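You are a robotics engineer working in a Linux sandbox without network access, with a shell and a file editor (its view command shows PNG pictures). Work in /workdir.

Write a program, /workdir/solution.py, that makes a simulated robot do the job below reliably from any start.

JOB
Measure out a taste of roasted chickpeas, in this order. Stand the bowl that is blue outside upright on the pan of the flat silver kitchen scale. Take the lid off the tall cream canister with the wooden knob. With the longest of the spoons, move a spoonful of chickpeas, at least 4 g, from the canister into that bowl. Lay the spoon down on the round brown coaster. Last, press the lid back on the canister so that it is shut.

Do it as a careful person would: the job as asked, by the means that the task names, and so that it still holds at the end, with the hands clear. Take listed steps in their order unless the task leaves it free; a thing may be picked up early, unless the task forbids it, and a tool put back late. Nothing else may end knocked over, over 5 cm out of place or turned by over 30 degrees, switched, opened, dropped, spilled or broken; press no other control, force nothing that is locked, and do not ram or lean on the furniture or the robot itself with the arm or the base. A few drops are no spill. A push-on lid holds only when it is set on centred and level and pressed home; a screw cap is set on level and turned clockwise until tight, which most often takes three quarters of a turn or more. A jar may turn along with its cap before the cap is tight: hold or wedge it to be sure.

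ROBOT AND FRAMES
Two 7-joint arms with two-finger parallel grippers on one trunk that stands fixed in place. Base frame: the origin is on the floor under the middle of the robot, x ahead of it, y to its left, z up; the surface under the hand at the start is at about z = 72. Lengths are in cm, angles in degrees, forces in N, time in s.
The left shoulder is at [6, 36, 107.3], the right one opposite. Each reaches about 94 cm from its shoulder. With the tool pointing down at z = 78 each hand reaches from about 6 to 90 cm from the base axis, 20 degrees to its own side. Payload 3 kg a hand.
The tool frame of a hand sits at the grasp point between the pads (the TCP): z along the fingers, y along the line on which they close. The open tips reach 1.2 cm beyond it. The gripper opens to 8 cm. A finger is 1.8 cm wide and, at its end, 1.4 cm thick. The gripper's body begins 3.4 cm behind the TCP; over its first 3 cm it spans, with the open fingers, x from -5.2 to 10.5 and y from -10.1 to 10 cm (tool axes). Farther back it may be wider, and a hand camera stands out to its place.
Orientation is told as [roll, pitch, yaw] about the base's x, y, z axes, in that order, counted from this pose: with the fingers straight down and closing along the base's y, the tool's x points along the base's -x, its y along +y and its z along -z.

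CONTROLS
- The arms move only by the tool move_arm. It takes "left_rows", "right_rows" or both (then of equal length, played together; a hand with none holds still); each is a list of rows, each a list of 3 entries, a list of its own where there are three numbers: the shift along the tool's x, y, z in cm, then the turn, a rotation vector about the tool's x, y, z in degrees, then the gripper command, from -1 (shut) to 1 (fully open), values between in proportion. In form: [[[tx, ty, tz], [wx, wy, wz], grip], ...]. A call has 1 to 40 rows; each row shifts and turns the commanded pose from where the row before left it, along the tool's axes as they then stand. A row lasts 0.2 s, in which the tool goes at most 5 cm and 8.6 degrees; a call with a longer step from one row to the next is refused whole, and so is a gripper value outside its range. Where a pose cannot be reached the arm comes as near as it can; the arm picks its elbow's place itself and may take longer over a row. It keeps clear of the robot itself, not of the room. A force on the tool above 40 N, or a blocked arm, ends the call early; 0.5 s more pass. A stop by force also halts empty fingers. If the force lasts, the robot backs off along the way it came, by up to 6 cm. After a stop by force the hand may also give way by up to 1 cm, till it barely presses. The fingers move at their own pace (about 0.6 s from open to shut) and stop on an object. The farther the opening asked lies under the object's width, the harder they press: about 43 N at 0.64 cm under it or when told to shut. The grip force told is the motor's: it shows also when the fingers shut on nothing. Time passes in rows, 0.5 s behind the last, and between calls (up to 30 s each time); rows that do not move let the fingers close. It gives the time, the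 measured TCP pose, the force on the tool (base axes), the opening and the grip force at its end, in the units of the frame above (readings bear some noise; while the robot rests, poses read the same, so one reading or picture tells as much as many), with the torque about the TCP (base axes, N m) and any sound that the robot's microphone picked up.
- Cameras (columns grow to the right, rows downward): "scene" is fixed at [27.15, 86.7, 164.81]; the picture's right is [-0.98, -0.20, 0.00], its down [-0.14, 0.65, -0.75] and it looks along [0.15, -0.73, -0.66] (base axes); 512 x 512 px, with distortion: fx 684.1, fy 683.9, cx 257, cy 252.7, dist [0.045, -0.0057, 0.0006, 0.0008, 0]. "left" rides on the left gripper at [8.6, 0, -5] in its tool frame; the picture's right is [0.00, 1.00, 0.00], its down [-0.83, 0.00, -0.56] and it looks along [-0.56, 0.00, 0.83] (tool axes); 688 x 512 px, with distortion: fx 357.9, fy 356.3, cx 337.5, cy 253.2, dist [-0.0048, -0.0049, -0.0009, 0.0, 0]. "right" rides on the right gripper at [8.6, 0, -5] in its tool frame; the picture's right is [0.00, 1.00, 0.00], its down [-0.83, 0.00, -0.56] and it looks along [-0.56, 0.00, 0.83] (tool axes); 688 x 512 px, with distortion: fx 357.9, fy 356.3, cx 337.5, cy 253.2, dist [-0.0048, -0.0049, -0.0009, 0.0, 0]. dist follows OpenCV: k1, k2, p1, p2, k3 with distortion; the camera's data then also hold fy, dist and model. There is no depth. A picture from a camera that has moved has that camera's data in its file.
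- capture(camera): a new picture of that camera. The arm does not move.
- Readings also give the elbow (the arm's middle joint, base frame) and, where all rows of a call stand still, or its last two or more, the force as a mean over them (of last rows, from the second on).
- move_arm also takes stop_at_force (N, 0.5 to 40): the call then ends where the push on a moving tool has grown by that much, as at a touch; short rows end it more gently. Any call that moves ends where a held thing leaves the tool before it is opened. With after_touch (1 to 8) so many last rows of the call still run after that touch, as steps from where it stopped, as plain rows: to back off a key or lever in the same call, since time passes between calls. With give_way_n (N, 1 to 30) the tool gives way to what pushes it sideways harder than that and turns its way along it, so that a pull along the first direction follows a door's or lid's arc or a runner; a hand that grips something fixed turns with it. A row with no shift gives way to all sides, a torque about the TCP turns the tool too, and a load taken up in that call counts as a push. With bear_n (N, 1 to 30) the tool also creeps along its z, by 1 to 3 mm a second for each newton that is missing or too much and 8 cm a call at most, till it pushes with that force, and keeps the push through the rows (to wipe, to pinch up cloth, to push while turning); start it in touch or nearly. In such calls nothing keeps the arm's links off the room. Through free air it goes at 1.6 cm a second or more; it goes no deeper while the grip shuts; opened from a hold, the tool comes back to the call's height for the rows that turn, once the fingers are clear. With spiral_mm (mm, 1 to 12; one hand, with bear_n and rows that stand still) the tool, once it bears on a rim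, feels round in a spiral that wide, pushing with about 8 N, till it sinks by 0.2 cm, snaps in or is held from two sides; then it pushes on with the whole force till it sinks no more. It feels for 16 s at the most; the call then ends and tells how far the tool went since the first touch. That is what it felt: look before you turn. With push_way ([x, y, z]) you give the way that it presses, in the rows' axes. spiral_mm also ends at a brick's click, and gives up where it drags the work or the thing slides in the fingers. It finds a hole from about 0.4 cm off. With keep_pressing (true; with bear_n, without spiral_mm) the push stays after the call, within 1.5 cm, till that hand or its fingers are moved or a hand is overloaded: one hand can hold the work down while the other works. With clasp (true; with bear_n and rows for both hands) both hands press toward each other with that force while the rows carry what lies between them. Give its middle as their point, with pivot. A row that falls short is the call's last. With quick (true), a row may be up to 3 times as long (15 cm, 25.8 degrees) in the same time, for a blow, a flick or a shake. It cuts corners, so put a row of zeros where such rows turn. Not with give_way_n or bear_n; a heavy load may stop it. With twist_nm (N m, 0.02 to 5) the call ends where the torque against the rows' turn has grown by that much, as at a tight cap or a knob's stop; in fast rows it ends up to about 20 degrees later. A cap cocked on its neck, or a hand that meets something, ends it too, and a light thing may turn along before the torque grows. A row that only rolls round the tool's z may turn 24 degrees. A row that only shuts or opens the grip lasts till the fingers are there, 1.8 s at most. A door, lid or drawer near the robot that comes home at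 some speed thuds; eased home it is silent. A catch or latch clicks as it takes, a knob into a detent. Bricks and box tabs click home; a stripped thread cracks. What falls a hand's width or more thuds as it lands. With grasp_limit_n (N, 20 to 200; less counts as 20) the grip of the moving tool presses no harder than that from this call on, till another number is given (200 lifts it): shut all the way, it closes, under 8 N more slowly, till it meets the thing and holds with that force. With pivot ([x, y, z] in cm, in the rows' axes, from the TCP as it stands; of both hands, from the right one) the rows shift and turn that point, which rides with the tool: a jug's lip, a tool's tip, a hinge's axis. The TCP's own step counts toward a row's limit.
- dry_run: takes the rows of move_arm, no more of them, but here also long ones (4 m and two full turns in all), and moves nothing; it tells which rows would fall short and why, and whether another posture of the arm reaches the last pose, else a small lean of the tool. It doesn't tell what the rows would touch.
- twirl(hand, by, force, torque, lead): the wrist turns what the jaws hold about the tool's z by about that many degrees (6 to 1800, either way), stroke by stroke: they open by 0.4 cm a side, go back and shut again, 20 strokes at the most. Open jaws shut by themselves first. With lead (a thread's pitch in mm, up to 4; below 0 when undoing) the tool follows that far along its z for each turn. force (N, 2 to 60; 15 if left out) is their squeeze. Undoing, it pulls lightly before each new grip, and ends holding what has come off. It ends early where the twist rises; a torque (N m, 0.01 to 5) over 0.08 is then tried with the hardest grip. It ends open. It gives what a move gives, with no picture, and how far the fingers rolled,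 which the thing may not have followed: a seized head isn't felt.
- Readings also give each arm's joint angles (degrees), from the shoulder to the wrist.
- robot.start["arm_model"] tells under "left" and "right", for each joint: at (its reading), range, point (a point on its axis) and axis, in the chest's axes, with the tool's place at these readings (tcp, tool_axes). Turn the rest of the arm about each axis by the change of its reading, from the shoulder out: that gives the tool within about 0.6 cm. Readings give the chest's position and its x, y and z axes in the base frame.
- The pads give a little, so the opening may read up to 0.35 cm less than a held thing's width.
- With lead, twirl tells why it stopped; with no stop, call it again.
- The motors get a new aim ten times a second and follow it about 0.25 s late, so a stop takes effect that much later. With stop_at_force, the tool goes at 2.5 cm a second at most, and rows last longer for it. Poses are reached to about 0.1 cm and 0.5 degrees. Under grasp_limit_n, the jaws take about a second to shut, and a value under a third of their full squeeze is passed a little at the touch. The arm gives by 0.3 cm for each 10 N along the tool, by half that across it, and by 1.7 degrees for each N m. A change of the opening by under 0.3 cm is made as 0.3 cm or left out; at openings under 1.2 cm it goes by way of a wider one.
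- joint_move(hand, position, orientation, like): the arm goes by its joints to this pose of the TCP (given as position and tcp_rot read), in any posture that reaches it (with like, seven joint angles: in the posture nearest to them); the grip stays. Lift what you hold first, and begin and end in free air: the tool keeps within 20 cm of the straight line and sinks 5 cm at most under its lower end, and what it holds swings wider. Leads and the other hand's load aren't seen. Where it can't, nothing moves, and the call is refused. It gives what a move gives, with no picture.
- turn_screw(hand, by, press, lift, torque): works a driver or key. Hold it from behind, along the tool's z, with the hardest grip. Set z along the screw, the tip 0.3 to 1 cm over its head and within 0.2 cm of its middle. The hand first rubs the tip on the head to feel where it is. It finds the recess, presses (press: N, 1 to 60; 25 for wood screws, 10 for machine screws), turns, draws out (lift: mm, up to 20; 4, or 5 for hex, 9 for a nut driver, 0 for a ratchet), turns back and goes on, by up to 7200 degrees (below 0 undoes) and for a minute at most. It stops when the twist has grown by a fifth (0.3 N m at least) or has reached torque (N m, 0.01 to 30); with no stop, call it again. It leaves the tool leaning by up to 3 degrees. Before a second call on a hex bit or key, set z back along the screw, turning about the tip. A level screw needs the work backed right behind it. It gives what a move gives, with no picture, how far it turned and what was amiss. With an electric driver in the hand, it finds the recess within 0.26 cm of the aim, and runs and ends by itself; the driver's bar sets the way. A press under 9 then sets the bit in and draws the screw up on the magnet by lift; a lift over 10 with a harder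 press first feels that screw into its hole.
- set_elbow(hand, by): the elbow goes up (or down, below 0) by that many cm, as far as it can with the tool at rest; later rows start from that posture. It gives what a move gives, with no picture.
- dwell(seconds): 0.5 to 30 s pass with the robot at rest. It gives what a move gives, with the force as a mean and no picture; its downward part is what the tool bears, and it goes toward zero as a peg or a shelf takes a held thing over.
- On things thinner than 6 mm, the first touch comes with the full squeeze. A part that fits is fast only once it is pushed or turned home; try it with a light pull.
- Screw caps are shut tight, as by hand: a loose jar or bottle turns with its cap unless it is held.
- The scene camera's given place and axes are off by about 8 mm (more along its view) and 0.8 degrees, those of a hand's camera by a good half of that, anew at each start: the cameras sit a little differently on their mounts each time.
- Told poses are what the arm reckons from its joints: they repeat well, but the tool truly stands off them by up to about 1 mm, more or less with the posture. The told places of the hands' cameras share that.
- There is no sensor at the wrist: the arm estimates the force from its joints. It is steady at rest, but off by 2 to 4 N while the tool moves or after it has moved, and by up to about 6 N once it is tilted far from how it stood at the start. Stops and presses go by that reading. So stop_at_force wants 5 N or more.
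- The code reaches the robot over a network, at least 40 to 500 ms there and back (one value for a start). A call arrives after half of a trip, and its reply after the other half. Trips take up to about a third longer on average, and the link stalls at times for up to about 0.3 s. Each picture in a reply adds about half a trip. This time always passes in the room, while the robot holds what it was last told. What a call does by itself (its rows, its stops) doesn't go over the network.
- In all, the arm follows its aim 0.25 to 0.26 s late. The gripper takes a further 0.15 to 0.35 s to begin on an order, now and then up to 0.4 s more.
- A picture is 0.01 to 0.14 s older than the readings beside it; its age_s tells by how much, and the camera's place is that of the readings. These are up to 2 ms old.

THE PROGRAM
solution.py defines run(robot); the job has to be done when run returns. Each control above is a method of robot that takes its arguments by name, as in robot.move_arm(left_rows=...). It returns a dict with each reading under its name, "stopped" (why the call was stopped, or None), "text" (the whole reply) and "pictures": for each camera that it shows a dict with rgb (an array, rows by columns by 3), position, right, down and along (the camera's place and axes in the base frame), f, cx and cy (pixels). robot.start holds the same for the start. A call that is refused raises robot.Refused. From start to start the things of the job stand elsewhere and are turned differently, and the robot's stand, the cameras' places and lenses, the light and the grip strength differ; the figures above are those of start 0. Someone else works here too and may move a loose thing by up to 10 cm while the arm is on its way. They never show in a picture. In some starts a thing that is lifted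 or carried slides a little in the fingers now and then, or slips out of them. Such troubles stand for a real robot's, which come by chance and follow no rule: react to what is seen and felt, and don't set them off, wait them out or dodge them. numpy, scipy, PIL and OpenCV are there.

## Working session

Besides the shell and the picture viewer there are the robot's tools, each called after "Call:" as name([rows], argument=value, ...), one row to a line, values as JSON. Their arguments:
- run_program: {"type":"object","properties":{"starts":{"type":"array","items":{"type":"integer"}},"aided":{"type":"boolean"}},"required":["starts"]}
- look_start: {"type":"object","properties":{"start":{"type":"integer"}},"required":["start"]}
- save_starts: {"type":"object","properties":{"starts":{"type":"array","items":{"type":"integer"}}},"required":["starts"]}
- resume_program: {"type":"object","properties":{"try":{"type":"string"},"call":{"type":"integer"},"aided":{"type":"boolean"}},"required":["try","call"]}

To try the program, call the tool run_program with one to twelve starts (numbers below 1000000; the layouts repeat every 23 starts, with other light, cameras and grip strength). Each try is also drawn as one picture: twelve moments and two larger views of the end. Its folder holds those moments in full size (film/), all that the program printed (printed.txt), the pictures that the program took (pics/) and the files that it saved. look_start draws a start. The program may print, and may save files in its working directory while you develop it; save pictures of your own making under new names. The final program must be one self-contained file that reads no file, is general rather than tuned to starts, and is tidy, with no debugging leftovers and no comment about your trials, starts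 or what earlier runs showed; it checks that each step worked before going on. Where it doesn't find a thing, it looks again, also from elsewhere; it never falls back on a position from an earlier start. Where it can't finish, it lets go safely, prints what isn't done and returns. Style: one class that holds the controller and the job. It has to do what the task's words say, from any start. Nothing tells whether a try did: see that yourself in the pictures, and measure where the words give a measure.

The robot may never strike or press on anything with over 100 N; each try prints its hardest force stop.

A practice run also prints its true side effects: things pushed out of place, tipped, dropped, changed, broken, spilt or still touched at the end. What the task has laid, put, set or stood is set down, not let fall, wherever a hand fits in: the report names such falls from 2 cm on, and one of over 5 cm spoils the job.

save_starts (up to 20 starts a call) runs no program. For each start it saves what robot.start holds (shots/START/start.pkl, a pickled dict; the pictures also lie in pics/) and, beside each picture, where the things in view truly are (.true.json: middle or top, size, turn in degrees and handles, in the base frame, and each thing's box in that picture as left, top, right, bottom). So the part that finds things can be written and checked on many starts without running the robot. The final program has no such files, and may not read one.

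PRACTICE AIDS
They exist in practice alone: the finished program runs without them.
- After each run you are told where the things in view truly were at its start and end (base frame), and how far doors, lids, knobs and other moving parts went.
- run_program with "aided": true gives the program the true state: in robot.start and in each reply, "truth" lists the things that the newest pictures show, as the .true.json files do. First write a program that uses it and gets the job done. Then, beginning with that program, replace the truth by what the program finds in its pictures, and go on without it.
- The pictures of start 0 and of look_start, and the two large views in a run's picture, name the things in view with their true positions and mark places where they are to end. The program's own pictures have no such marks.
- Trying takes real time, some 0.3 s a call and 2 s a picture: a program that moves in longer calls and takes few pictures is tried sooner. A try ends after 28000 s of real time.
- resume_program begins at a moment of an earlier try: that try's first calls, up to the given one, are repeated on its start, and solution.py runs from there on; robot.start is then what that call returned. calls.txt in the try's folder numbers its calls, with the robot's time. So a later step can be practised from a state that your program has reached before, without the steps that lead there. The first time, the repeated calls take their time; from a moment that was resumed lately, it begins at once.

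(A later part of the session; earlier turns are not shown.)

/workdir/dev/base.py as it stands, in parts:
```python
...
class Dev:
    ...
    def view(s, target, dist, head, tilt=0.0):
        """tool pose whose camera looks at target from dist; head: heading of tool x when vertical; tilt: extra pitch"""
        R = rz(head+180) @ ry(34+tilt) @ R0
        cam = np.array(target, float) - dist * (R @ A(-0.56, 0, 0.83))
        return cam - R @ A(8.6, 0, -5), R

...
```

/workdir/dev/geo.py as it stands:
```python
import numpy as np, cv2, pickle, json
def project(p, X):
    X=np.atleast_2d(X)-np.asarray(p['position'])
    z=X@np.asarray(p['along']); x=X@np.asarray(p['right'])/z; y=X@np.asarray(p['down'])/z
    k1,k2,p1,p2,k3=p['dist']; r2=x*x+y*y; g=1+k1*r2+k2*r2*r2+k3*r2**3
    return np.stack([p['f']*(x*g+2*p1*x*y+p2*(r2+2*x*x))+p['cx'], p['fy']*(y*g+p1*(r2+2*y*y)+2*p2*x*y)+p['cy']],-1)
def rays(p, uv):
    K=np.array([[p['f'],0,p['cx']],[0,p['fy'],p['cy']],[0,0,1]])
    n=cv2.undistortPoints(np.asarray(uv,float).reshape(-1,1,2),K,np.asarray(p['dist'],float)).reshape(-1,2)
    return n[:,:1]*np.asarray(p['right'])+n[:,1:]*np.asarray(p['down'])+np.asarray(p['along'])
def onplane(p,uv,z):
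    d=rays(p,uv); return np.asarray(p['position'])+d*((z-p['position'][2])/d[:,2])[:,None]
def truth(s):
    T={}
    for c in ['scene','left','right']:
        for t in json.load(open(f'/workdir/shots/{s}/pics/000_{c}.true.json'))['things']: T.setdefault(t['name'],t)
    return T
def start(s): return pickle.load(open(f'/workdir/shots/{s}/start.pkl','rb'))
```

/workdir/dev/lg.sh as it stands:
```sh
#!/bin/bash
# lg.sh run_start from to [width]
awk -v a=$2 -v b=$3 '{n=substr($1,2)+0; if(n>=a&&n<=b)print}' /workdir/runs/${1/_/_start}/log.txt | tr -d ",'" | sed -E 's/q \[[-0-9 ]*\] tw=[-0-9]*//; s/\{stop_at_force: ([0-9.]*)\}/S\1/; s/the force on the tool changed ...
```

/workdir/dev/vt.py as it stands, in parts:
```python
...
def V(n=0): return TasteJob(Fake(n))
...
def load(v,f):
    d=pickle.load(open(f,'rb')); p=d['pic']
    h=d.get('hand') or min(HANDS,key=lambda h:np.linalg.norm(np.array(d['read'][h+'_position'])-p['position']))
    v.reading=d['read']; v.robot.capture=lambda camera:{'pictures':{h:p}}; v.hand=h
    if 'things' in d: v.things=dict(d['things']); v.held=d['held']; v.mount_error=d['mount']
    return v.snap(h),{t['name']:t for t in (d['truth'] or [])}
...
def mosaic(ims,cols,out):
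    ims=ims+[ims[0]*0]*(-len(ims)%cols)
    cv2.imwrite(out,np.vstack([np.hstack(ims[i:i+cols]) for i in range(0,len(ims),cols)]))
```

Call:
run_program(starts=[168,159,161,155,116,50,138,141], aided=true)

```text
start 168: the program ran to its end; ended at 390 s after 213 calls; force stops 0; side effects: none; picture: runs/055_start168/film.png
truly, at the start (base frame, cm): rinsing bowl middle [42.6, 21.1, 75.4], turned -142.0 degrees; kitchen scale pan top [50.8, -21.0, 73.8], turned -90.0 degrees; chickpea canister middle [65.9, -3.6, 78.7], turned 129.0 degrees; spoon middle [42.9, 4.4, 72.9], turned -165.0 degrees; coaster middle [90.0, 14.2, 72.3], turned 20.0 degrees; mug middle [71.4, 38.2, 84.4], turned -114.0 degrees; mug middle [78.3, 37.5, 84.4], turned -128.0 degrees; lid middle [65.9, -3.6, 86.3], turned 129.0 degrees; paper napkin middle [72.5, 49.9, 81.2], its own corners [[65.7, 56.6, 83.7], [65.4, 43.0, 83.4], [80.4, 43.1, 80.8], [80.4, 56.7, 80.8]], 100% lying open; paper napkin middle [72.5, 49.9, 81.0], its own corners [[65.7, 56.7, 83.5], [65.4, 43.1, 83.2], [80.4, 43.2, 80.7], [80.4, 56.8, 80.7]], 98% lying open; paper napkin middle [72.5, 49.9, 80.9], its own corners [[65.6, 56.6, 83.3], [65.4, 43.1, 83.1], [80.4, 43.1, 80.6], [80.4, 56.7, 80.6]], 100% lying open; paper napkin middle [72.5, 49.9, 80.8], its own corners [[65.6, 56.7, 83.2], [65.4, 43.1, 82.9], [80.4, 43.2, 80.5], [80.4, 56.8, 80.5]], 97% lying open; kitchen scale middle [49.0, -21.0, 72.9], turned -90.0 degrees; tea cup middle [87.2, 38.1, 83.6], turned -97.0 degrees; kitchen scale tare button middle [40.4, -26.5, 73.9], slid to -0.0 (shut 0.0, open 0.2); serving tray middle [85.0, 45.0, 82.0], turned -90.0 degrees
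truly, at the end (base frame, cm): rinsing bowl middle [50.9, -20.9, 77.2], turned 123.0 degrees; kitchen scale pan top [50.8, -21.0, 73.8], turned -90.0 degrees; chickpea canister middle [65.9, -3.5, 78.7], turned 129.0 degrees; spoon middle [87.6, 14.0, 73.2], turned -1.0 degrees; coaster middle [90.0, 13.8, 72.3], turned 21.0 degrees
truly, parts that move: kitchen scale tare button slides from 0 (shut) to 2 (open) mm: -0 at the start, -0 to -0 on the way, -0 at the end
Trouble: the bowl slipped out of the fingers.
Trouble: the bowl slipped out of the fingers.
Trouble: the bowl slipped out of the fingers.
Trouble: the bowl slipped out of the fingers.
Trouble: the bowl slipped out of the fingers.
Done, with 10 g of chickpeas in the bowl.
[333.0, 'fill 4.8', 'spoon moved 5@143', nan, 343.0]

start 159: the program ran to its end; ended at 256 s after 153 calls; force stops 0; side effects: none; picture: runs/055_start159/film.png
truly, at the start (base frame, cm): rinsing bowl middle [36.9, 11.5, 75.4], turned -2.0 degrees; kitchen scale pan top [45.8, -26.0, 73.8], turned -90.0 degrees; chickpea canister middle [70.2, -7.1, 78.7], turned 125.0 degrees; spoon middle [39.7, -6.6, 72.9], turned -39.0 degrees; coaster middle [57.1, 10.5, 72.3], turned -167.0 degrees; mug middle [66.4, 33.2, 84.4], turned -114.0 degrees; mug middle [73.3, 32.5, 84.4], turned -128.0 degrees; lid middle [70.2, -7.1, 86.3], turned 125.0 degrees; tea cup middle [82.2, 33.1, 83.6], turned -97.0 degrees; kitchen scale middle [44.0, -26.0, 72.9], turned -90.0 degrees; paper napkin middle [67.5, 44.9, 81.2], its own corners [[60.7, 51.6, 83.7], [60.4, 38.0, 83.4], [75.4, 38.1, 80.8], [75.4, 51.7, 80.8]], 100% lying open; paper napkin middle [67.5, 44.9, 81.0], its own corners [[60.7, 51.7, 83.5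], [60.4, 38.1, 83.2], [75.4, 38.2, 80.7], [75.4, 51.8, 80.7]], 98% lying open; paper napkin middle [67.5, 44.9, 80.9], its own corners [[60.6, 51.6, 83.3], [60.4, 38.1, 83.1], [75.4, 38.1, 80.6], [75.4, 51.7, 80.6]], 100% lying open; paper napkin middle [67.5, 44.9, 80.8], its own corners [[60.6, 51.7, 83.2], [60.4, 38.1, 82.9], [75.4, 38.2, 80.5], [75.4, 51.8, 80.5]], 97% lying open; saucer middle [62.5, -35.5, 72.9], turned -90.0 degrees; serving tray middle [80.0, 40.0, 82.0], turned -90.0 degrees
truly, at the end (base frame, cm): rinsing bowl middle [45.7, -26.3, 77.2], turned 50.0 degrees; kitchen scale pan top [45.8, -26.0, 73.8], turned -90.0 degrees; chickpea canister middle [70.1, -7.2, 78.7], turned 125.0 degrees; spoon middle [55.0, 11.6, 73.2], turned -30.0 degrees; coaster middle [57.3, 10.4, 72.3], turned -167.0 degrees
truly, parts that move: kitchen scale tare button slides from 0 (shut) to 2 (open) mm: -0 at the start, -0 to -0 on the way, -0 at the end
Trouble: the bowl slipped out of the fingers.
Done, with 10 g of chickpeas in the bowl.
[333.0, 'fill 4.7', 343.0]

start 161: the program ran to its end; ended at 260 s after 164 calls; force stops 0; side effects: none; picture: runs/055_start161/film.png
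truly, at the start (base frame, cm): rinsing bowl middle [40.9, 17.2, 75.4], turned 161.0 degrees; kitchen scale pan top [50.8, -26.0, 73.8], turned -90.0 degrees; chickpea canister middle [67.4, -2.2, 78.7], turned 103.0 degrees; spoon middle [41.5, -3.7, 72.9], turned 42.0 degrees; coaster middle [67.8, 11.9, 72.3], turned 109.0 degrees; mug middle [71.4, 33.2, 84.4], turned -114.0 degrees; mug middle [78.3, 32.5, 84.4], turned -128.0 degrees; lid middle [67.4, -2.2, 86.3], turned 103.0 degrees; kitchen scale middle [49.0, -26.0, 72.9], turned -90.0 degrees; kitchen scale tare button middle [40.4, -31.5, 73.9], slid to -0.0 (shut 0.0, open 0.2); paper napkin middle [72.5, 44.9, 81.2], its own corners [[65.7, 51.6, 83.7], [65.4, 38.0, 83.4], [80.4, 38.1, 80.8], [80.4, 51.7, 80.8]], 100% lying open; paper napkin middle [72.5, 44.9, 81.0], its own corners [[65.7, 51.7, 83.5], [65.4, 38.1, 83.2], [80.4, 38.2, 80.7], [80.4, 51.8, 80.7]], 98% lying open; paper napkin middle [72.5, 44.9, 80.9], its own corners [[65.6, 51.6, 83.3], [65.4, 38.1, 83.1], [80.4, 38.1, 80.6], [80.4, 51.7, 80.6]], 100% lying open; paper napkin middle [72.5, 44.9, 80.8], its own corners [[65.6, 51.7, 83.2], [65.4, 38.1, 82.9], [80.4, 38.2, 80.5], [80.4, 51.8, 80.5]], 97% lying open; tea cup middle [87.2, 33.1, 83.6], turned -97.0 degrees; serving tray middle [85.0, 40.0, 82.0], turned -90.0 degrees
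truly, at the end (base frame, cm): rinsing bowl middle [50.9, -25.8, 77.2], turned 143.0 degrees; kitchen scale pan top [50.8, -26.0, 73.8], turned -90.0 degrees; chickpea canister middle [67.7, -2.2, 78.7], turned 103.0 degrees; spoon middle [65.4, 12.7, 73.2], turned -16.0 degrees; coaster middle [68.3, 11.8, 72.3], turned 109.0 degrees
truly, parts that move: kitchen scale tare button slides from 0 (shut) to 2 (open) mm: -0 at the start, -0 to -0 on the way, -0 at the end
Trouble: the bowl slipped out of the fingers.
Done, with 11 g of chickpeas in the bowl.
['bowl moved 10@17', 333.0, 'fill 4.5', nan, 344.0]

start 155: the program ran to its end; ended at 330 s after 164 calls; force stops 0; side effects: none; picture: runs/055_start155/film.png
truly, at the start (base frame, cm): rinsing bowl middle [46.8, 12.9, 75.4], turned -48.0 degrees; kitchen scale pan top [50.8, -26.0, 73.8], turned -90.0 degrees; chickpea canister middle [73.8, -5.7, 78.7], turned 97.0 degrees; spoon middle [48.4, -3.8, 72.9], turned -167.0 degrees; coaster middle [70.6, 8.0, 72.3], turned 103.0 degrees; mug middle [71.4, 33.2, 84.4], turned -114.0 degrees; kitchen scale middle [49.0, -26.0, 72.9], turned -90.0 degrees; mug middle [78.3, 32.5, 84.4], turned -128.0 degrees; saucer middle [67.5, -35.5, 72.9], turned -90.0 degrees; lid middle [73.8, -5.7, 86.3], turned 97.0 degrees; kitchen scale tare button middle [40.4, -31.5, 73.9], slid to -0.0 (shut 0.0, open 0.2); teaspoon middle [78.0, -36.0, 72.7], turned 93.0 degrees; paper napkin middle [72.5, 44.9, 81.2], its own corners [[65.7, 51.6, 83.7], [65.4, 38.0, 83.4], [80.4, 38.1, 80.8], [80.4, 51.7, 80.8]], 100% lying open; paper napkin middle [72.5, 44.9, 81.0], its own corners [[65.7, 51.7, 83.5], [65.4, 38.1, 83.2], [80.4, 38.2, 80.7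], [80.4, 51.8, 80.7]], 98% lying open; paper napkin middle [72.5, 44.9, 80.9], its own corners [[65.6, 51.6, 83.3], [65.4, 38.1, 83.1], [80.4, 38.1, 80.6], [80.4, 51.7, 80.6]], 100% lying open; paper napkin middle [72.5, 44.9, 80.8], its own corners [[65.6, 51.7, 83.2], [65.4, 38.1, 82.9], [80.4, 38.2, 80.5], [80.4, 51.8, 80.5]], 97% lying open
truly, at the end (base frame, cm): rinsing bowl middle [50.7, -26.2, 77.2], turned 0.0 degrees; kitchen scale pan top [50.8, -26.0, 73.8], turned -90.0 degrees; chickpea canister middle [73.9, -5.7, 78.7], turned 98.0 degrees; spoon middle [68.4, 8.8, 73.2], turned -15.0 degrees; coaster middle [70.7, 8.4, 72.3], turned 102.0 degrees
truly, parts that move: kitchen scale tare button slides from 0 (shut) to 2 (open) mm: -0 at the start, -0 to -0 on the way, -0 at the end
Trouble: the bowl slipped out of the fingers.
Trouble: the spoon slipped out of the fingers.
Done, with 9 g of chickpeas in the bowl.
[333.0, 'fill 4.3', 342.0, 'spoon moved 2@120']

start 116: the program ran to its end; ended at 257 s after 150 calls; force stops 0; side effects: none; picture: runs/055_start116/film.png
truly, at the start (base frame, cm): rinsing bowl middle [38.5, 17.4, 75.4], turned 91.0 degrees; kitchen scale pan top [50.8, -21.0, 73.8], turned -90.0 degrees; chickpea canister middle [66.4, -3.8, 78.7], turned -56.0 degrees; spoon middle [44.7, 4.8, 72.9], turned -4.0 degrees; coaster middle [77.6, 17.9, 72.3], turned 10.0 degrees; lid middle [66.4, -3.8, 86.3], turned -56.0 degrees; mug middle [71.4, 38.2, 84.4], turned -114.0 degrees; mug middle [78.3, 37.5, 84.4], turned -128.0 degrees; kitchen scale middle [49.0, -21.0, 72.9], turned -90.0 degrees; paper napkin middle [72.5, 49.9, 81.2], its own corners [[65.7, 56.6, 83.7], [65.4, 43.1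, 83.4], [80.4, 43.1, 80.8], [80.4, 56.7, 80.8]], 100% lying open; paper napkin middle [72.5, 50.0, 81.0], its own corners [[65.7, 56.7, 83.5], [65.4, 43.1, 83.2], [80.4, 43.2, 80.7], [80.4, 56.8, 80.7]], 98% lying open; paper napkin middle [72.5, 49.9, 80.9], its own corners [[65.6, 56.6, 83.3], [65.4, 43.1, 83.1], [80.4, 43.1, 80.6], [80.4, 56.7, 80.6]], 100% lying open; paper napkin middle [72.5, 50.0, 80.8], its own corners [[65.6, 56.7, 83.2], [65.4, 43.1, 82.9], [80.4, 43.2, 80.5], [80.4, 56.8, 80.5]], 97% lying open; saucer middle [67.5, -30.5, 72.9], turned -90.0 degrees; tea cup middle [87.2, 38.1, 83.6], turned -97.0 degrees; kitchen scale tare button middle [40.4, -26.5, 73.9], slid to -0.0 (shut 0.0, open 0.2)
truly, at the end (base frame, cm): rinsing bowl middle [50.8, -21.0, 77.2], turned -46.0 degrees; kitchen scale pan top [50.8, -21.0, 73.8], turned -90.0 degrees; chickpea canister middle [66.7, -3.8, 78.7], turned -55.0 degrees; spoon middle [76.2, 15.9, 73.2], turned 62.0 degrees; coaster middle [77.4, 18.1, 72.3], turned 10.0 degrees
truly, parts that move: kitchen scale tare button slides from 0 (shut) to 2 (open) mm: -0 at the start, -0 to -0 on the way, -0 at the end
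Trouble: the bowl slipped out of the fingers.
Trouble: the bowl slipped out of the fingers.
Done, with 11 g of chickpeas in the bowl.
[333.0, 'fill 5.2', nan, 344.0]

start 50: the program ran to its end; ended at 313 s after 170 calls; force stops 0; side effects: none; picture: runs/055_start50/film.png
truly, at the start (base frame, cm): rinsing bowl middle [51.8, 9.2, 75.4], turned -4.0 degrees; kitchen scale pan top [55.8, -26.0, 73.8], turned -90.0 degrees; chickpea canister middle [78.2, -12.6, 78.7], turned 170.0 degrees; spoon middle [50.6, -9.4, 72.9], turned 22.0 degrees; coaster middle [86.9, 9.1, 72.3], turned 16.0 degrees; lid middle [78.2, -12.6, 86.3], turned 170.0 degrees; kitchen scale middle [54.0, -26.0, 72.9], turned -90.0 degrees; mug middle [76.4, 33.2, 84.4], turned -114.0 degrees; kitchen scale tare button middle [45.4, -31.5, 73.9], slid to -0.0 (shut 0.0, open 0.2); saucer middle [72.5, -35.5, 72.9], turned -90.0 degrees; mug middle [83.3, 32.5, 84.4], turned -128.0 degrees; teaspoon middle [83.0, -36.0, 72.7], turned 93.0 degrees; teaspoon middle [87.0, -36.0, 72.7], turned 86.0 degrees; paper napkin middle [77.5, 44.9, 81.2], its own corners [[70.7, 51.6, 83.7], [70.4, 38.1, 83.4], [85.4, 38.1, 80.8], [85.4, 51.7, 80.8]], 100% lying open; saucer middle [72.5, -52.0, 72.9], turned -90.0 degrees; paper napkin middle [77.5, 45.0, 81.0], its own corners [[70.7, 51.7, 83.5], [70.4, 38.1, 83.2], [85.4, 38.2, 80.7], [85.4, 51.8, 80.7]], 98% lying open
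truly, at the end (base frame, cm): rinsing bowl middle [55.6, -24.6, 77.2], turned -14.0 degrees; kitchen scale pan top [55.8, -26.0, 73.8], turned -90.0 degrees; chickpea canister middle [78.4, -12.6, 78.7], turned 170.0 degrees; spoon middle [84.5, 9.0, 73.2], turned 0.0 degrees; coaster middle [86.9, 9.1, 72.3], turned 16.0 degrees
truly, parts that move: kitchen scale tare button slides from 0 (shut) to 2 (open) mm: -0 at the start, -0 to -0 on the way, -0 at the end
Trouble: the bowl slipped out of the fingers.
Done, with 11 g of chickpeas in the bowl.
[333.0, 'fill 4.4', 'drag', 'spoon moved 6@72', nan, 344.0]

start 138: the program ran to its end; ended at 297 s after 150 calls; force stops 0; side effects: none; picture: runs/055_start138/film.png
truly, at the start (base frame, cm): rinsing bowl middle [40.9, 17.2, 75.4], turned 161.0 degrees; kitchen scale pan top [50.8, -26.0, 73.8], turned -90.0 degrees; chickpea canister middle [67.4, -2.2, 78.7], turned 103.0 degrees; spoon middle [41.5, -3.7, 72.9], turned 42.0 degrees; coaster middle [67.8, 11.9, 72.3], turned 109.0 degrees; lid middle [67.4, -2.2, 86.3], turned 103.0 degrees; mug middle [71.4, 33.2, 84.4], turned -114.0 degrees; kitchen scale middle [49.0, -26.0, 72.9], turned -90.0 degrees; mug middle [78.3, 32.5, 84.4], turned -128.0 degrees; kitchen scale tare button middle [40.4, -31.5, 73.9], slid to -0.0 (shut 0.0, open 0.2); paper napkin middle [72.5, 44.9, 81.2], its own corners [[65.7, 51.6, 83.7], [65.4, 38.0, 83.4], [80.4, 38.1, 80.8], [80.4, 51.7, 80.8]], 100% lying open; paper napkin middle [72.5, 44.9, 81.0], its own corners [[65.7, 51.7, 83.5], [65.4, 38.1, 83.2], [80.4, 38.2, 80.7], [80.4, 51.8, 80.7]], 98% lying open; paper napkin middle [72.5, 44.9, 80.9], its own corners [[65.6, 51.6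, 83.3], [65.4, 38.1, 83.1], [80.4, 38.1, 80.6], [80.4, 51.7, 80.6]], 100% lying open; paper napkin middle [72.5, 44.9, 80.8], its own corners [[65.6, 51.7, 83.2], [65.4, 38.1, 82.9], [80.4, 38.2, 80.5], [80.4, 51.8, 80.5]], 97% lying open; saucer middle [67.5, -35.5, 72.9], turned -90.0 degrees; tea cup middle [87.2, 33.1, 83.6], turned -97.0 degrees
truly, at the end (base frame, cm): rinsing bowl middle [50.7, -26.0, 77.2], turned 140.0 degrees; kitchen scale pan top [50.8, -26.0, 73.8], turned -90.0 degrees; chickpea canister middle [67.5, -2.0, 78.7], turned 103.0 degrees; spoon middle [65.7, 12.7, 73.2], turned -16.0 degrees; coaster middle [67.8, 11.7, 72.3], turned 109.0 degrees
truly, parts that move: kitchen scale tare button slides from 0 (shut) to 2 (open) mm: -0 at the start, -0 to -0 on the way, -0 at the end
Trouble: the bowl slipped out of the fingers.
Done, with 8 g of chickpeas in the bowl.
[333.0, 'fill 4.4', 341.0]

start 141: the program ran to its end; ended at 330 s after 189 calls; force stops 0; side effects: none; picture: runs/055_start141/film.png
truly, at the start (base frame, cm): rinsing bowl middle [41.6, 25.0, 75.4], turned -88.0 degrees; kitchen scale pan top [50.8, -16.0, 73.8], turned -90.0 degrees; chickpea canister middle [69.9, 0.7, 78.7], turned -59.0 degrees; spoon middle [48.3, 6.2, 72.9], turned -64.0 degrees; coaster middle [90.6, 12.2, 72.3], turned -1.0 degrees; kitchen scale middle [49.0, -16.0, 72.9], turned -90.0 degrees; lid middle [69.9, 0.7, 86.3], turned -59.0 degrees; kitchen scale tare button middle [40.4, -21.5, 73.9], slid to -0.0 (shut 0.0, open 0.2); saucer middle [67.5, -25.5, 72.9], turned -90.0 degrees; mug middle [71.4, 43.2, 84.4], turned -114.0 degrees; teaspoon middle [78.0, -26.0, 72.7], turned 93.0 degrees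; saucer middle [67.5, -42.0, 72.9], turned -90.0 degrees; teaspoon middle [82.0, -26.0, 72.7], turned 86.0 degrees; mug middle [78.3, 42.5, 84.4], turned -128.0 degrees
truly, at the end (base frame, cm): rinsing bowl middle [50.9, -15.8, 77.2], turned -145.0 degrees; kitchen scale pan top [50.8, -16.0, 73.8], turned -90.0 degrees; chickpea canister middle [70.3, 0.7, 78.7], turned -59.0 degrees; spoon middle [88.3, 12.8, 73.2], turned -17.0 degrees; coaster middle [90.6, 11.7, 72.3], turned 0.0 degrees
truly, parts that move: kitchen scale tare button slides from 0 (shut) to 2 (open) mm: -0 at the start, -0 to -0 on the way, -0 at the end
Trouble: the bowl slipped out of the fingers.
Trouble: the bowl slipped out of the fingers.
Trouble: the bowl slipped out of the fingers.
Done, with 10 g of chickpeas in the bowl.
[333.0, 'fill 4.9', 'spoon moved 6@115', 343.0]
```

```bash
cd /workdir/dev; ./lg.sh 055_168 9 125 130 | grep -v "look p.. bowl True.*moved=0.[01]" | cut -c1-130 | awk '/mv . 2 /{n++; last=$0; next} {if(n)print "   ("n" short calls) " last; n=0; print}' | grep -v "S7.0\|S6 \|mv . 1 " | head -90
```

```text
[9 11s] bowl[-0.09 -0.25] scale[ 0.13 -0.16] coaster[-0.17 -0.06] spoon[-0.05 -0.2 ] lid[ 0.01 -0.02] canister[ 0.01 -0.02]
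[9 11s] STEP stand_bowl
[10 27s] mv r 14 [32.03 -52.06 114.87] d=0.15/0.3 F [0.0 -0.3 1.2] w 8.0 
[11 30s] mv l 10 [46.03 14.71 90.77] d=0.05/0.2 F [0.4 0.1 -1.0] w 3.47 
[12 30s] look p07 bowl True [0.92/293] moved=0.26 err=[-0.31 -0.11 0.0] tilt=0/0
[17 41s] mv l 3 [45.96 14.83 77.83] d=0.04/0.2 F [2.4 -0.2 -1.7] w 1.08 
[18 41s] grasp p09 bowl True [0.90/88 0.89/88] err=[-0.09 -0.13 0.0] tilt=0/0 in_hand [-0. -5.69 7.16] bias [-0.03 -0.1 0.12] [-0.
   (2 short calls) [20 44s] mv l 2 [45.91 14.78 81.15] d=0.11/0.2 F [0.3 -0.8 -5.3] w 1.08 
[21 44s] hold p10 bowl [0.20/20 0.79/97] [-0.08 -0.11 -0.01] [-4.1 -0.1 -0. ] err=[-0.08 -0.17 0.04] tilt=4/4
   (5 short calls) [27 51s] mv l 2 [46.08 2.39 82.18] d=0.08/0.2 F [-0.7 -1.5 -4.9] w 0.47 
[27 51s] ERROR the bowl slipped out of the fingers [stand_bowl:1198 hover:1153 carry:1143 travel:407 go:349 move:345 play:314 send
[27 51s] RECOVER 
[28 52s] mv l 5 S5 [46.08 2.39 80.64] d=0.07/0.1 F [-0.5 -1.0 -3.6] w 0.47 
[29 54s] mv l 3 [46.04 2.44 80.58] d=0.09/0.0 F [-1.0 -0.5 -1.0] w 2.57 
[30 56s] mv l 6 [46.01 2.45 88.65] d=0.08/0.0 F [-0.2 -0.6 -2.0] w 2.57 
[31 56s] look p11 bowl True [0.80/257] moved=0.49 err=[-0.41 -0.06 0.0] tilt=0/0
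[32 62s] mv l 24 [31.98 52.03 114.95] d=0.06/0.1 F [0.0 -0.7 -1.6] w 2.57 
[33 68s] mv r 24 [41.57 15.03 90.69] d=0.13/0.3 F [-1.1 0.4 3.1] w 3.5 
[34 68s] look p12 bowl True [0.88/280] moved=0.41 err=[-0.0 -0.03 0.0] tilt=0/0
[39 79s] mv r 3 [41.96 15.12 77.81] d=0.04/0.2 F [-2.2 -0.2 1.1] w 0.96 
[40 79s] grasp p14 bowl True [0.83/84 0.84/92] err=[-0.35 0.03 -0.1] tilt=0/1 in_hand [-0.32 -5.63 7.14] bias [-0.29 0.13 -0.02] [
   (1 short calls) [41 81s] mv r 2 [42.02 15.07 79.38] d=0.15/0.1 F [-1.7 -1.8 -2.6] w 0.37 
[41 81s] ERROR the bowl slipped out of the fingers [stand_bowl:1195 rise:356 go:349 move:345 play:314 send:1493 send:304]
[41 81s] RECOVER 
[43 84s] mv r 3 [41.98 15.13 79.39] d=0.11/0.5 F [-1.3 -0.1 0.8] w 2.57 
[44 86s] mv r 6 [42.01 15.07 87.36] d=0.07/0.0 F [-1.2 0.7 0.5] w 2.57 
[45 86s] look p15 bowl True [0.76/223] moved=0.97 err=[0.15 0.0 0.0] tilt=0/0
[52 100s] mv r 3 [41.12 15.41 78.01] d=0.18/1.1 F [-0.1 -1.9 4.6] w 0.56 
[53 100s] grasp p18 bowl True [0.78/82 0.84/102] err=[-0.13 -0.09 0.0] tilt=0/1 in_hand [ 0.03 -5.16 7.38] bias [-0.39 -0. 0.01] [
   (1 short calls) [54 102s] mv r 2 [41.06 15.47 79.54] d=0.19/1.5 F [-1.6 -1.0 -2.2] w 0.47 
[54 102s] ERROR the bowl slipped out of the fingers [stand_bowl:1195 rise:356 go:349 move:345 play:314 send:1493 send:304]
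[54 102s] RECOVER 
[56 105s] mv r 3 [41.09 15.48 79.48] d=0.08/0.6 F [-2.0 0.3 0.7] w 2.57 
[57 107s] mv r 6 [41.09 15.44 87.43] d=0.06/0.1 F [-1.6 0.0 0.6] w 2.57 
[58 107s] look p19 bowl True [0.88/256] moved=0.27 err=[0.07 -0.01 0.0] tilt=0/0
[65 120s] mv r 3 [40.91 16.06 78.12] d=0.24/1.2 F [-1.4 -2.6 6.5] w 0.5 
[66 123s] mv r 3 [40.92 15.99 78.31] d=0.20/1.2 F [-1.0 -0.1 1.4] w 3.53 
[67 125s] mv r 5 [41.11 15.68 90.84] d=0.59/2.5 F [-0.6 -0.8 -0.4] w 3.53 
[68 125s] look p22 bowl True [0.87/279] moved=0.28 err=[0.18 -0.03 0.0] tilt=0/0
[68 125s] grasp p22 bowl False [0.87/279] err=[0.18 -0.03 0.0] tilt=0/0 in_hand [ 0.03 -5.16 7.38] bias [-0.39 -0. 0.01] [-0.3 1.1
[75 137s] mv r 3 [40.88 16.28 77.76] d=0.03/0.2 F [-1.3 0.0 1.6] w 1.02 
[76 137s] grasp p25 bowl True [0.69/72 0.75/85] err=[-0.33 -0.05 0.0] tilt=0/1 in_hand [-0.2 -5.66 7.07] bias [ 0.06 -0.28 -0.13] 
   (2 short calls) [78 140s] mv r 2 [40.91 16.36 81.13] d=0.09/0.3 F [-1.6 1.1 -2.9] w 1.02 
[79 140s] hold p26 bowl [0.46/54 0.83/96] [-0.04 -0.13 0.37] [0.1 1. 0. ] err=[0.0 -0.05 -0.12] tilt=1/2
   (9 short calls) [89 152s] mv r 2 [47.79 -5.43 81.57] d=0.09/0.3 F [-1.2 -0.3 -3.0] w 0.37 
[89 152s] ERROR the bowl slipped out of the fingers [stand_bowl:1198 hover:1153 carry:1143 travel:407 go:349 move:345 play:314 sen
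[89 152s] RECOVER 
[90 154s] mv r 3 S5 [47.83 -5.36 80.87] d=0.42/0.3 F [-0.8 0.2 -0.7] w 0.37 row 3 (right hand): FORCE
[91 156s] mv r 3 [47.85 -5.36 80.9] d=0.04/0.6 F [0.1 0.5 2.0] w 2.57 
[92 157s] mv r 6 [47.9 -5.35 88.93] d=0.06/0.0 F [-0.7 -0.7 0.2] w 2.57 
[93 157s] look p27 bowl False [0.45/117 0.59/163] moved=0.00 err=[0.03 -2.45 -1.1] tilt=0/23
[95 161s] mv r 7 [48.03 -18.92 99.22] d=0.08/0.2 F [-0.8 1.6 0.2] w 2.57 
[96 161s] look p28 bowl True [0.08/24 0.85/239] moved=1.07 err=[0.05 -0.0 0.03] tilt=24/23
[97 165s] mv r 16 [42.17 -7.41 90.93] d=0.10/0.3 F [-1.4 -0.1 1.4] w 3.47 
[101 170s] look p30 bowl True [0.88/155] moved=0.25 err=[-0.21 0.05 -0.17] tilt=24/23
[103 176s] mv r 3 [42.0 -7.43 77.83] d=0.02/0.1 F [-0.2 -0.4 2.6] w 1.08 
[104 176s] grasp p31 bowl True [0.89/85 0.76/85] err=[-0.21 0.05 -0.17] tilt=24/23 in_hand [-0.01 -5.67 7.07] bias [-0.06 0.11 -0.
   (2 short calls) [106 179s] mv r 2 [41.93 -7.38 81.14] d=0.12/0.4 F [-0.6 0.6 -1.7] w 1.08 
[107 179s] hold p32 bowl [0.17/19 0.72/90] [ 0.08 -0.16 0.05] [-4.5 -0.1 -0. ] err=[-0.24 0.08 -0.13] tilt=23/23
   (7 short calls) [115 188s] mv r 2 [49.04 -14.18 82.21] d=0.08/0.4 F [-1.5 0.0 2.6] w 0.09 
[115 188s] ERROR the bowl slipped out of the fingers [stand_bowl:1198 hover:1153 carry:1143 travel:407 go:349 move:345 play:314 se
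[115 188s] RECOVER 
[116 190s] mv r 3 [49.03 -14.22 82.18] d=0.05/0.1 F [-0.7 -0.5 2.1] w 2.6 
[117 192s] mv r 6 [49.03 -14.22 90.21] d=0.03/0.0 F [-1.3 -1.0 0.6] w 2.6 
[118 192s] look p33 bowl True [0.70/221] moved=0.22 err=[0.18 -0.13 0.0] tilt=0/0
[120 196s] mv r 8 [35.64 -27.57 92.26] d=0.12/0.5 F [0.0 1.6 0.6] w 2.6 
[121 196s] look p34 scale True [1.00/97] moved=0.19 err=[0.16 0.02 0.0] tilt=0/0
[121 196s] display p34 333.0
[121 196s] STEP open_canister
[122 200s] mv r 14 [66.0 -3.69 100.88] d=0.20/0.2 F [-1.2 0.8 0.9] w 4.59 
[123 200s] look p35 lid True [0.85/142] moved=0.07 err=[0.02 0.04 0.0] tilt=0/0
```

```bash
cd /workdir/dev; for d in ../runs/055_start*; do echo $d $(grep "hold.*spoon" $d/log.txt | tr -d "',"| sed -E 's/^\[[0-9]+ [0-9]+s\] hold //; s/ spoon//; s/ +/ /g; s/\] \[[^]]*\] \[[^]]*\]/]/' | cut -c1-130 | tr '\n' '|'); done; cat slips.py | head -30
```

```text
../runs/055_start116 p30 [0.87/173 0.88/173] err=[0.15 -0.22 -0.0] tilt=0/4 yaw=0|p31 [0.82/160 0.86/168] err=[0.26 0.02 0.03] tilt=8/9 yaw=1|p36 [0.49/89 0.83/172] err=[0.25 0.27 0.05] tilt=3/3 yaw=-1|
../runs/055_start138 p29 [0.76/148 0.78/147] err=[0.16 -0.23 -0.03] tilt=0/7 yaw=0|p30 [0.76/133 0.87/157] err=[-0.16 -0.17 -0.08] tilt=9/11 yaw=1|p35 [0.82/145 0.86/153] err=[0.01 -0.22 0.23] tilt=3/7 yaw=0|
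../runs/055_start141 p41 [0.83/156 0.90/164] err=[-0.36 -0.07 0.02] tilt=0/7 yaw=1|p42 [0.83/153 0.79/160] err=[0.21 -0.25 0.07] tilt=8/10 yaw=1|p46 [0.42/76 0.82/150] err=[0.12 -0.33 0.01] tilt=6/7 yaw=1|p48 [0.80/149 0.83/156] err=[-0.02 -0.26 -0.04] tilt=7/8 yaw=1|
../runs/055_start155 p29 [0.81/156 0.85/160] err=[0.06 0.49 -0.07] tilt=0/8 yaw=1|p30 [0.47/84 0.82/155] err=[-0.24 0.03 0.04] tilt=7/11 yaw=2|p39 [0.82/152 0.81/151] err=[-0.18 0.05 0.0] tilt=0/4 yaw=1|p40 [0.77/140 0.84/157] err=[-0.04 -0.15 0.02] tilt=2/5 yaw=0|
../runs/055_start159 p30 [0.78/161 0.79/162] err=[-0.04 -0.03 -0.02] tilt=0/0 yaw=0|p31 [0.76/155 0.86/170] err=[-0.02 0.01 -0.09] tilt=9/8 yaw=0|p36 [0.38/73 0.78/126] err=[0.08 -0.02 0.11] tilt=8/9 yaw=-0|p38 [0.80/130 0.84/136] err=[0.04 -0.09 0.08] tilt=8/9 yaw=-0|
../runs/055_start161 p34 [0.88/165 0.94/172] err=[0.16 -0.25 -0.03] tilt=0/5 yaw=0|p35 [0.48/85 0.86/160] err=[-0.15 0.0 0.1] tilt=4/5 yaw=1|p40 [0.25/48 0.69/105] err=[0.24 -0.28 0.72] tilt=20/13 yaw=1|p42 [0.75/113 0.83/118] err=[0.24 -0.29 0.63] tilt=20/13 yaw=1|
../runs/055_start168 p47 [0.93/176 0.93/178] err=[-0.24 0.02 -0.0] tilt=0/0 yaw=-0|p48 [0.63/117 0.83/168] err=[-0.03 -0.07 0.01] tilt=7/7 yaw=-0|p53 [0.77/152 0.78/154] err=[0.1 -0.14 0.0] tilt=0/3 yaw=0|
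../runs/055_start50 p25 [0.86/157 0.86/159] err=[0.27 -0.4 0.03] tilt=0/10 yaw=2|p26 [0.50/88 0.81/150] err=[-0.26 -0.26 0.01] tilt=8/13 yaw=2|p31 [0.45/78 0.76/157] err=[0.64 0.02 -0.04] tilt=6/25 yaw=3|p37 [0.82/146 0.83/147] err=[-0.03 0.03 -0.04] tilt=0/0 yaw=-0|p38 [0.79/133 0.80/147] err=[0.02 0.07 0.0] tilt=2/2 yaw=-0|
import re,glob,sys,numpy as np
n=0; grasps={}
for f in sorted(glob.glob('/workdir/runs/0[0-9]*/log.txt')):
    if int(f.split('/')[-2][:3])<8: continue
    n+=1; t0=None; name=None
    for l in open(f):
        m=re.match(r'\[(\d+) (\d+)s\]\s+(.*)',l)
        if not m: continue
        t=int(m[2]); s=m[3]
        if s.startswith('mv'):
            p=np.array(eval(re.search(r'\[[-\d., ]+\]',s)[0])); w=float(re.search(r' w ([-\d.]+)',s)[1])
            if name:
                L+=np.linalg.norm(p-last)
                if w<{'bowl':.55,'lid':.7,'spoon':.3}[name]:
                    print(f.split('/')[-2],name,f'#{k[name]}','t',t-t0,'path %.0f'%L,'up %.0f'%(p[2]-z0),'w',w,'left' if 'left the tool' in s else ''); name=None
                elif w>2.3: name=None
            last=p
        if s.startswith('STEP survey'): k={'bowl':0,'lid':0,'spoon':0}
        g=re.match(r'grasp p\d+ (\w+) True',s)
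        if g: name=g[1]; t0=t; L=0; z0=last[2]; k[name]+=1; grasps[name]=grasps.get(name,0)+1
print(n,grasps)
```

```bash
cd /workdir/dev; ./lg.sh 055_168 33 76 170; grep -E "^\[(3[3-9]|4[0-9]|5[0-4]|6[0-9]|7[0-5]) " ../runs/055_start168/log.txt | grep -o "^\[[0-9]* \|q \[[^]]*\]" | tr '\n' ' ' | fold -w 200; cat > z.py <<'E'
from vt import *
ims=[]
for n in (13,14,15,17,18,21,22,24,25):
    v=V(); view,T=load(v,f'/workdir/runs/055_start168/p{n:02d}.pkl')
    im=cv2.resize(view['picture']['rgb'][...,::-1].copy(),None,fx=.66,fy=.66,interpolation=cv2.INTER_AREA); cv2.putText(im,f'p{n}',(5,15),0,.6,(0,255,255),2); ims.append(im)
    print(n,{k:(t['centre'],t.get('tilt')) for k,t in T.items() if k in('rinsing bowl','spoon')})
mosaic(ims,3,'z.png')
E
python3 z.py
```

```text
[33 68s] mv r 24 [41.57 15.03 90.69] d=0.13/0.3 F [-1.1 0.4 3.1] w 3.5 
[34 68s] look p12 bowl True [0.88/280] moved=0.41 err=[-0.0 -0.03 0.0] tilt=0/0
[35 70s] mv r 1 [42.0 15.1 87.83] d=0.06/0.2 F [-1.6 0.8 0.3] w 3.5 
[36 74s] mv r 15 S7.0 [42.12 14.96 80.8] d=0.14/0.2 F [-1.7 -1.2 2.3] w 3.5 
[37 74s] look p13 bowl True [0.83/144] moved=0.08 err=[-0.05 0.03 0.0] tilt=0/0
[38 77s] mv r 13 S6 [41.96 15.12 77.85] d=0.06/0.3 F [-1.1 0.1 1.4] w 3.5 
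[39 79s] mv r 3 [41.96 15.12 77.81] d=0.04/0.2 F [-2.2 -0.2 1.1] w 0.96 
[40 79s] grasp p14 bowl True [0.83/84 0.84/92] err=[-0.35 0.03 -0.1] tilt=0/1 in_hand [-0.32 -5.63 7.14] bias [-0.29 0.13 -0.02] [ 1.1 1.4 -0. ]
[41 81s] mv r 2 [42.02 15.07 79.38] d=0.15/0.1 F [-1.7 -1.8 -2.6] w 0.37 
[41 81s] ERROR the bowl slipped out of the fingers [stand_bowl:1195 rise:356 go:349 move:345 play:314 send:1493 send:304]
[41 81s] RECOVER 
[42 82s] mv r 1 S5 [41.98 15.13 79.28] d=0.07/0.1 F [-1.6 -1.1 -2.4] w 0.37 
[43 84s] mv r 3 [41.98 15.13 79.39] d=0.11/0.5 F [-1.3 -0.1 0.8] w 2.57 
[44 86s] mv r 6 [42.01 15.07 87.36] d=0.07/0.0 F [-1.2 0.7 0.5] w 2.57 
[45 86s] look p15 bowl True [0.76/223] moved=0.97 err=[0.15 0.0 0.0] tilt=0/0
[46 88s] mv r 1 [41.27 15.34 90.83] d=0.05/0.3 F [-1.4 -0.3 1.1] w 3.47 
[47 88s] look p16 bowl True [0.88/280] moved=0.13 err=[0.03 0.03 0.0] tilt=0/0
[48 90s] mv r 1 [41.12 15.32 87.86] d=0.07/0.3 F [-0.9 0.0 0.6] w 3.47 
[49 95s] mv r 15 S7.0 [41.16 15.29 80.71] d=0.09/0.3 F [-0.7 0.0 1.4] w 3.47 
[50 95s] look p17 bowl True [0.84/142] moved=0.10 err=[-0.03 0.11 0.0] tilt=0/0
[51 98s] mv r 13 S6 [41.1 15.45 77.84] d=0.06/0.3 F [-1.5 -1.1 1.4] w 3.47 
[52 100s] mv r 3 [41.12 15.41 78.01] d=0.18/1.1 F [-0.1 -1.9 4.6] w 0.56 
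[53 100s] grasp p18 bowl True [0.78/82 0.84/102] err=[-0.13 -0.09 0.0] tilt=0/1 in_hand [ 0.03 -5.16 7.38] bias [-0.39 -0. 0.01] [-0.3 1.1 -0.2]
[54 102s] mv r 2 [41.06 15.47 79.54] d=0.19/1.5 F [-1.6 -1.0 -2.2] w 0.47 
[54 102s] ERROR the bowl slipped out of the fingers [stand_bowl:1195 rise:356 go:349 move:345 play:314 send:1493 send:304]
[54 102s] RECOVER 
[55 103s] mv r 1 S5 [41.05 15.49 79.41] d=0.04/0.1 F [-1.7 -0.6 -3.0] w 0.47 
[56 105s] mv r 3 [41.09 15.48 79.48] d=0.08/0.6 F [-2.0 0.3 0.7] w 2.57 
[57 107s] mv r 6 [41.09 15.44 87.43] d=0.06/0.1 F [-1.6 0.0 0.6] w 2.57 
[58 107s] look p19 bowl True [0.88/256] moved=0.27 err=[0.07 -0.01 0.0] tilt=0/0
[59 109s] mv r 1 [40.98 16.09 90.82] d=0.03/0.3 F [-1.5 -0.1 1.5] w 3.47 
[60 109s] look p20 bowl True [0.83/265] moved=0.11 err=[-0.04 0.0 0.0] tilt=0/0
[61 111s] mv r 1 [40.87 16.13 87.76] d=0.06/0.3 F [-0.9 -0.1 1.5] w 3.47 
[62 114s] mv r 14 S7.0 [40.89 16.02 80.72] d=0.11/0.4 F [-1.9 0.2 2.4] w 3.47 
[63 114s] look p21 bowl True [0.79/140] moved=0.06 err=[-0.09 0.04 0.0] tilt=0/0
[64 118s] mv r 13 S6 [40.86 16.14 77.9] d=0.10/0.2 F [-1.6 -0.8 1.4] w 3.47 
[65 120s] mv r 3 [40.91 16.06 78.12] d=0.24/1.2 F [-1.4 -2.6 6.5] w 0.5 
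[66 123s] mv r 3 [40.92 15.99 78.31] d=0.20/1.2 F [-1.0 -0.1 1.4] w 3.53 
[67 125s] mv r 5 [41.11 15.68 90.84] d=0.59/2.5 F [-0.6 -0.8 -0.4] w 3.53 
[68 125s] look p22 bowl True [0.87/279] moved=0.28 err=[0.18 -0.03 0.0] tilt=0/0
[68 125s] grasp p22 bowl False [0.87/279] err=[0.18 -0.03 0.0] tilt=0/0 in_hand [ 0.03 -5.16 7.38] bias [-0.39 -0. 0.01] [-0.3 1.1 -0.2]
[69 126s] mv r 1 [41.12 16.14 90.83] d=0.04/0.2 F [0.3 -1.0 0.4] w 3.53 
[70 126s] look p23 bowl True [0.84/268] moved=0.18 err=[0.01 -0.01 0.0] tilt=0/0
[71 128s] mv r 1 [40.9 16.17 87.83] d=0.05/0.0 F [-0.8 -0.6 1.4] w 3.53 
[72 132s] mv r 15 S7.0 [40.92 16.24 80.79] d=0.06/0.2 F [-0.8 0.3 1.5] w 3.53 
[73 132s] look p24 bowl True [0.83/144] moved=0.07 err=[-0.03 0.05 0.0] tilt=0/0
[74 135s] mv r 13 S6 [40.91 16.29 77.76] d=0.06/0.5 F [-0.8 -0.2 2.1] w 3.53 
[75 137s] mv r 3 [40.88 16.28 77.76] d=0.03/0.2 F [-1.3 0.0 1.6] w 1.02 
[76 137s] grasp p25 bowl True [0.69/72 0.75/85] err=[-0.33 -0.05 0.0] tilt=0/1 in_hand [-0.2 -5.66 7.07] bias [ 0.06 -0.28 -0.13] [-2.1 -0.5 -0.3]
[33  q [23, 34, 40, 103, -36, 62, 55] [34  [35  q [23, 38, 39, 103, -39, 60, 56] [36  q [26, 44, 34, 102, -43, 54, 59] [37  [38  q [28, 48, 32, 100, -45, 53, 60] [39  q [28, 48, 32, 101, -45, 53, 60] 
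[40  [41  q [26, 46, 34, 101, -44, 54, 60] [41  [41  [42  q [26, 46, 34, 101, -45, 54, 60] [43  q [27, 46, 34, 101, -45, 54, 60] [44  q [24, 38, 38, 103, -38, 60, 56] [45  [46  q [23, 34, 40, 103, -36
, 62, 54] [47  [48  q [23, 37, 40, 104, -38, 60, 57] [49  q [27, 44, 35, 102, -43, 55, 60] [50  [51  q [28, 48, 33, 101, -45, 53, 61] [52  q [29, 47, 32, 101, -45, 54, 62] [53  [54  q [26, 46, 35, 102
, -44, 54, 61] [54  [54  [60  [61  q [24, 38, 40, 102, -39, 61, 58] [62  q [28, 45, 35, 101, -43, 56, 60] [63  [64  q [29, 48, 33, 100, -45, 53, 61] [65  q [30, 48, 33, 99, -45, 55, 62] [66  q [30, 48
, 32, 99, -45, 56, 62] [67  q [24, 34, 39, 102, -35, 62, 54] [68  [68  [69  q [25, 35, 39, 101, -35, 63, 55] [70  [71  q [25, 38, 39, 102, -38, 61, 57] [72  q [28, 45, 34, 101, -42, 55, 60] [73  [74  
q [30, 48, 32, 100, -44, 53, 61] [75  q [30, 48, 32, 100, -44, 52, 61] 13 {'rinsing bowl': ([45.0, 8.7, 75.4], 0), 'spoon': ([42.3, -0.8, 72.9], 14)}
14 {'rinsing bowl': ([45.3, 8.7, 75.5], 1), 'spoon': ([42.3, -0.8, 72.9], 14)}
15 {'rinsing bowl': ([44.1, 8.9, 75.4], 0), 'spoon': ([42.3, -0.8, 72.9], 14)}
17 {'rinsing bowl': ([44.1, 8.9, 75.4], 0), 'spoon': ([42.3, -0.8, 72.9], 14)}
18 {'rinsing bowl': ([44.2, 9.1, 75.4], 1), 'spoon': ([42.3, -0.8, 72.9], 14)}
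21 {'rinsing bowl': ([43.9, 9.7, 75.4], 0), 'spoon': ([42.3, -0.8, 72.9], 14)}
22 {'rinsing bowl': ([43.9, 9.8, 75.4], 0), 'spoon': ([42.3, -0.8, 72.9], 14)}
24 {'rinsing bowl': ([43.9, 9.8, 75.4], 0), 'spoon': ([42.3, -0.8, 72.9], 14)}
25 {'rinsing bowl': ([44.2, 9.9, 75.4], 1), 'spoon': ([42.3, -0.8, 72.9], 14)}
```

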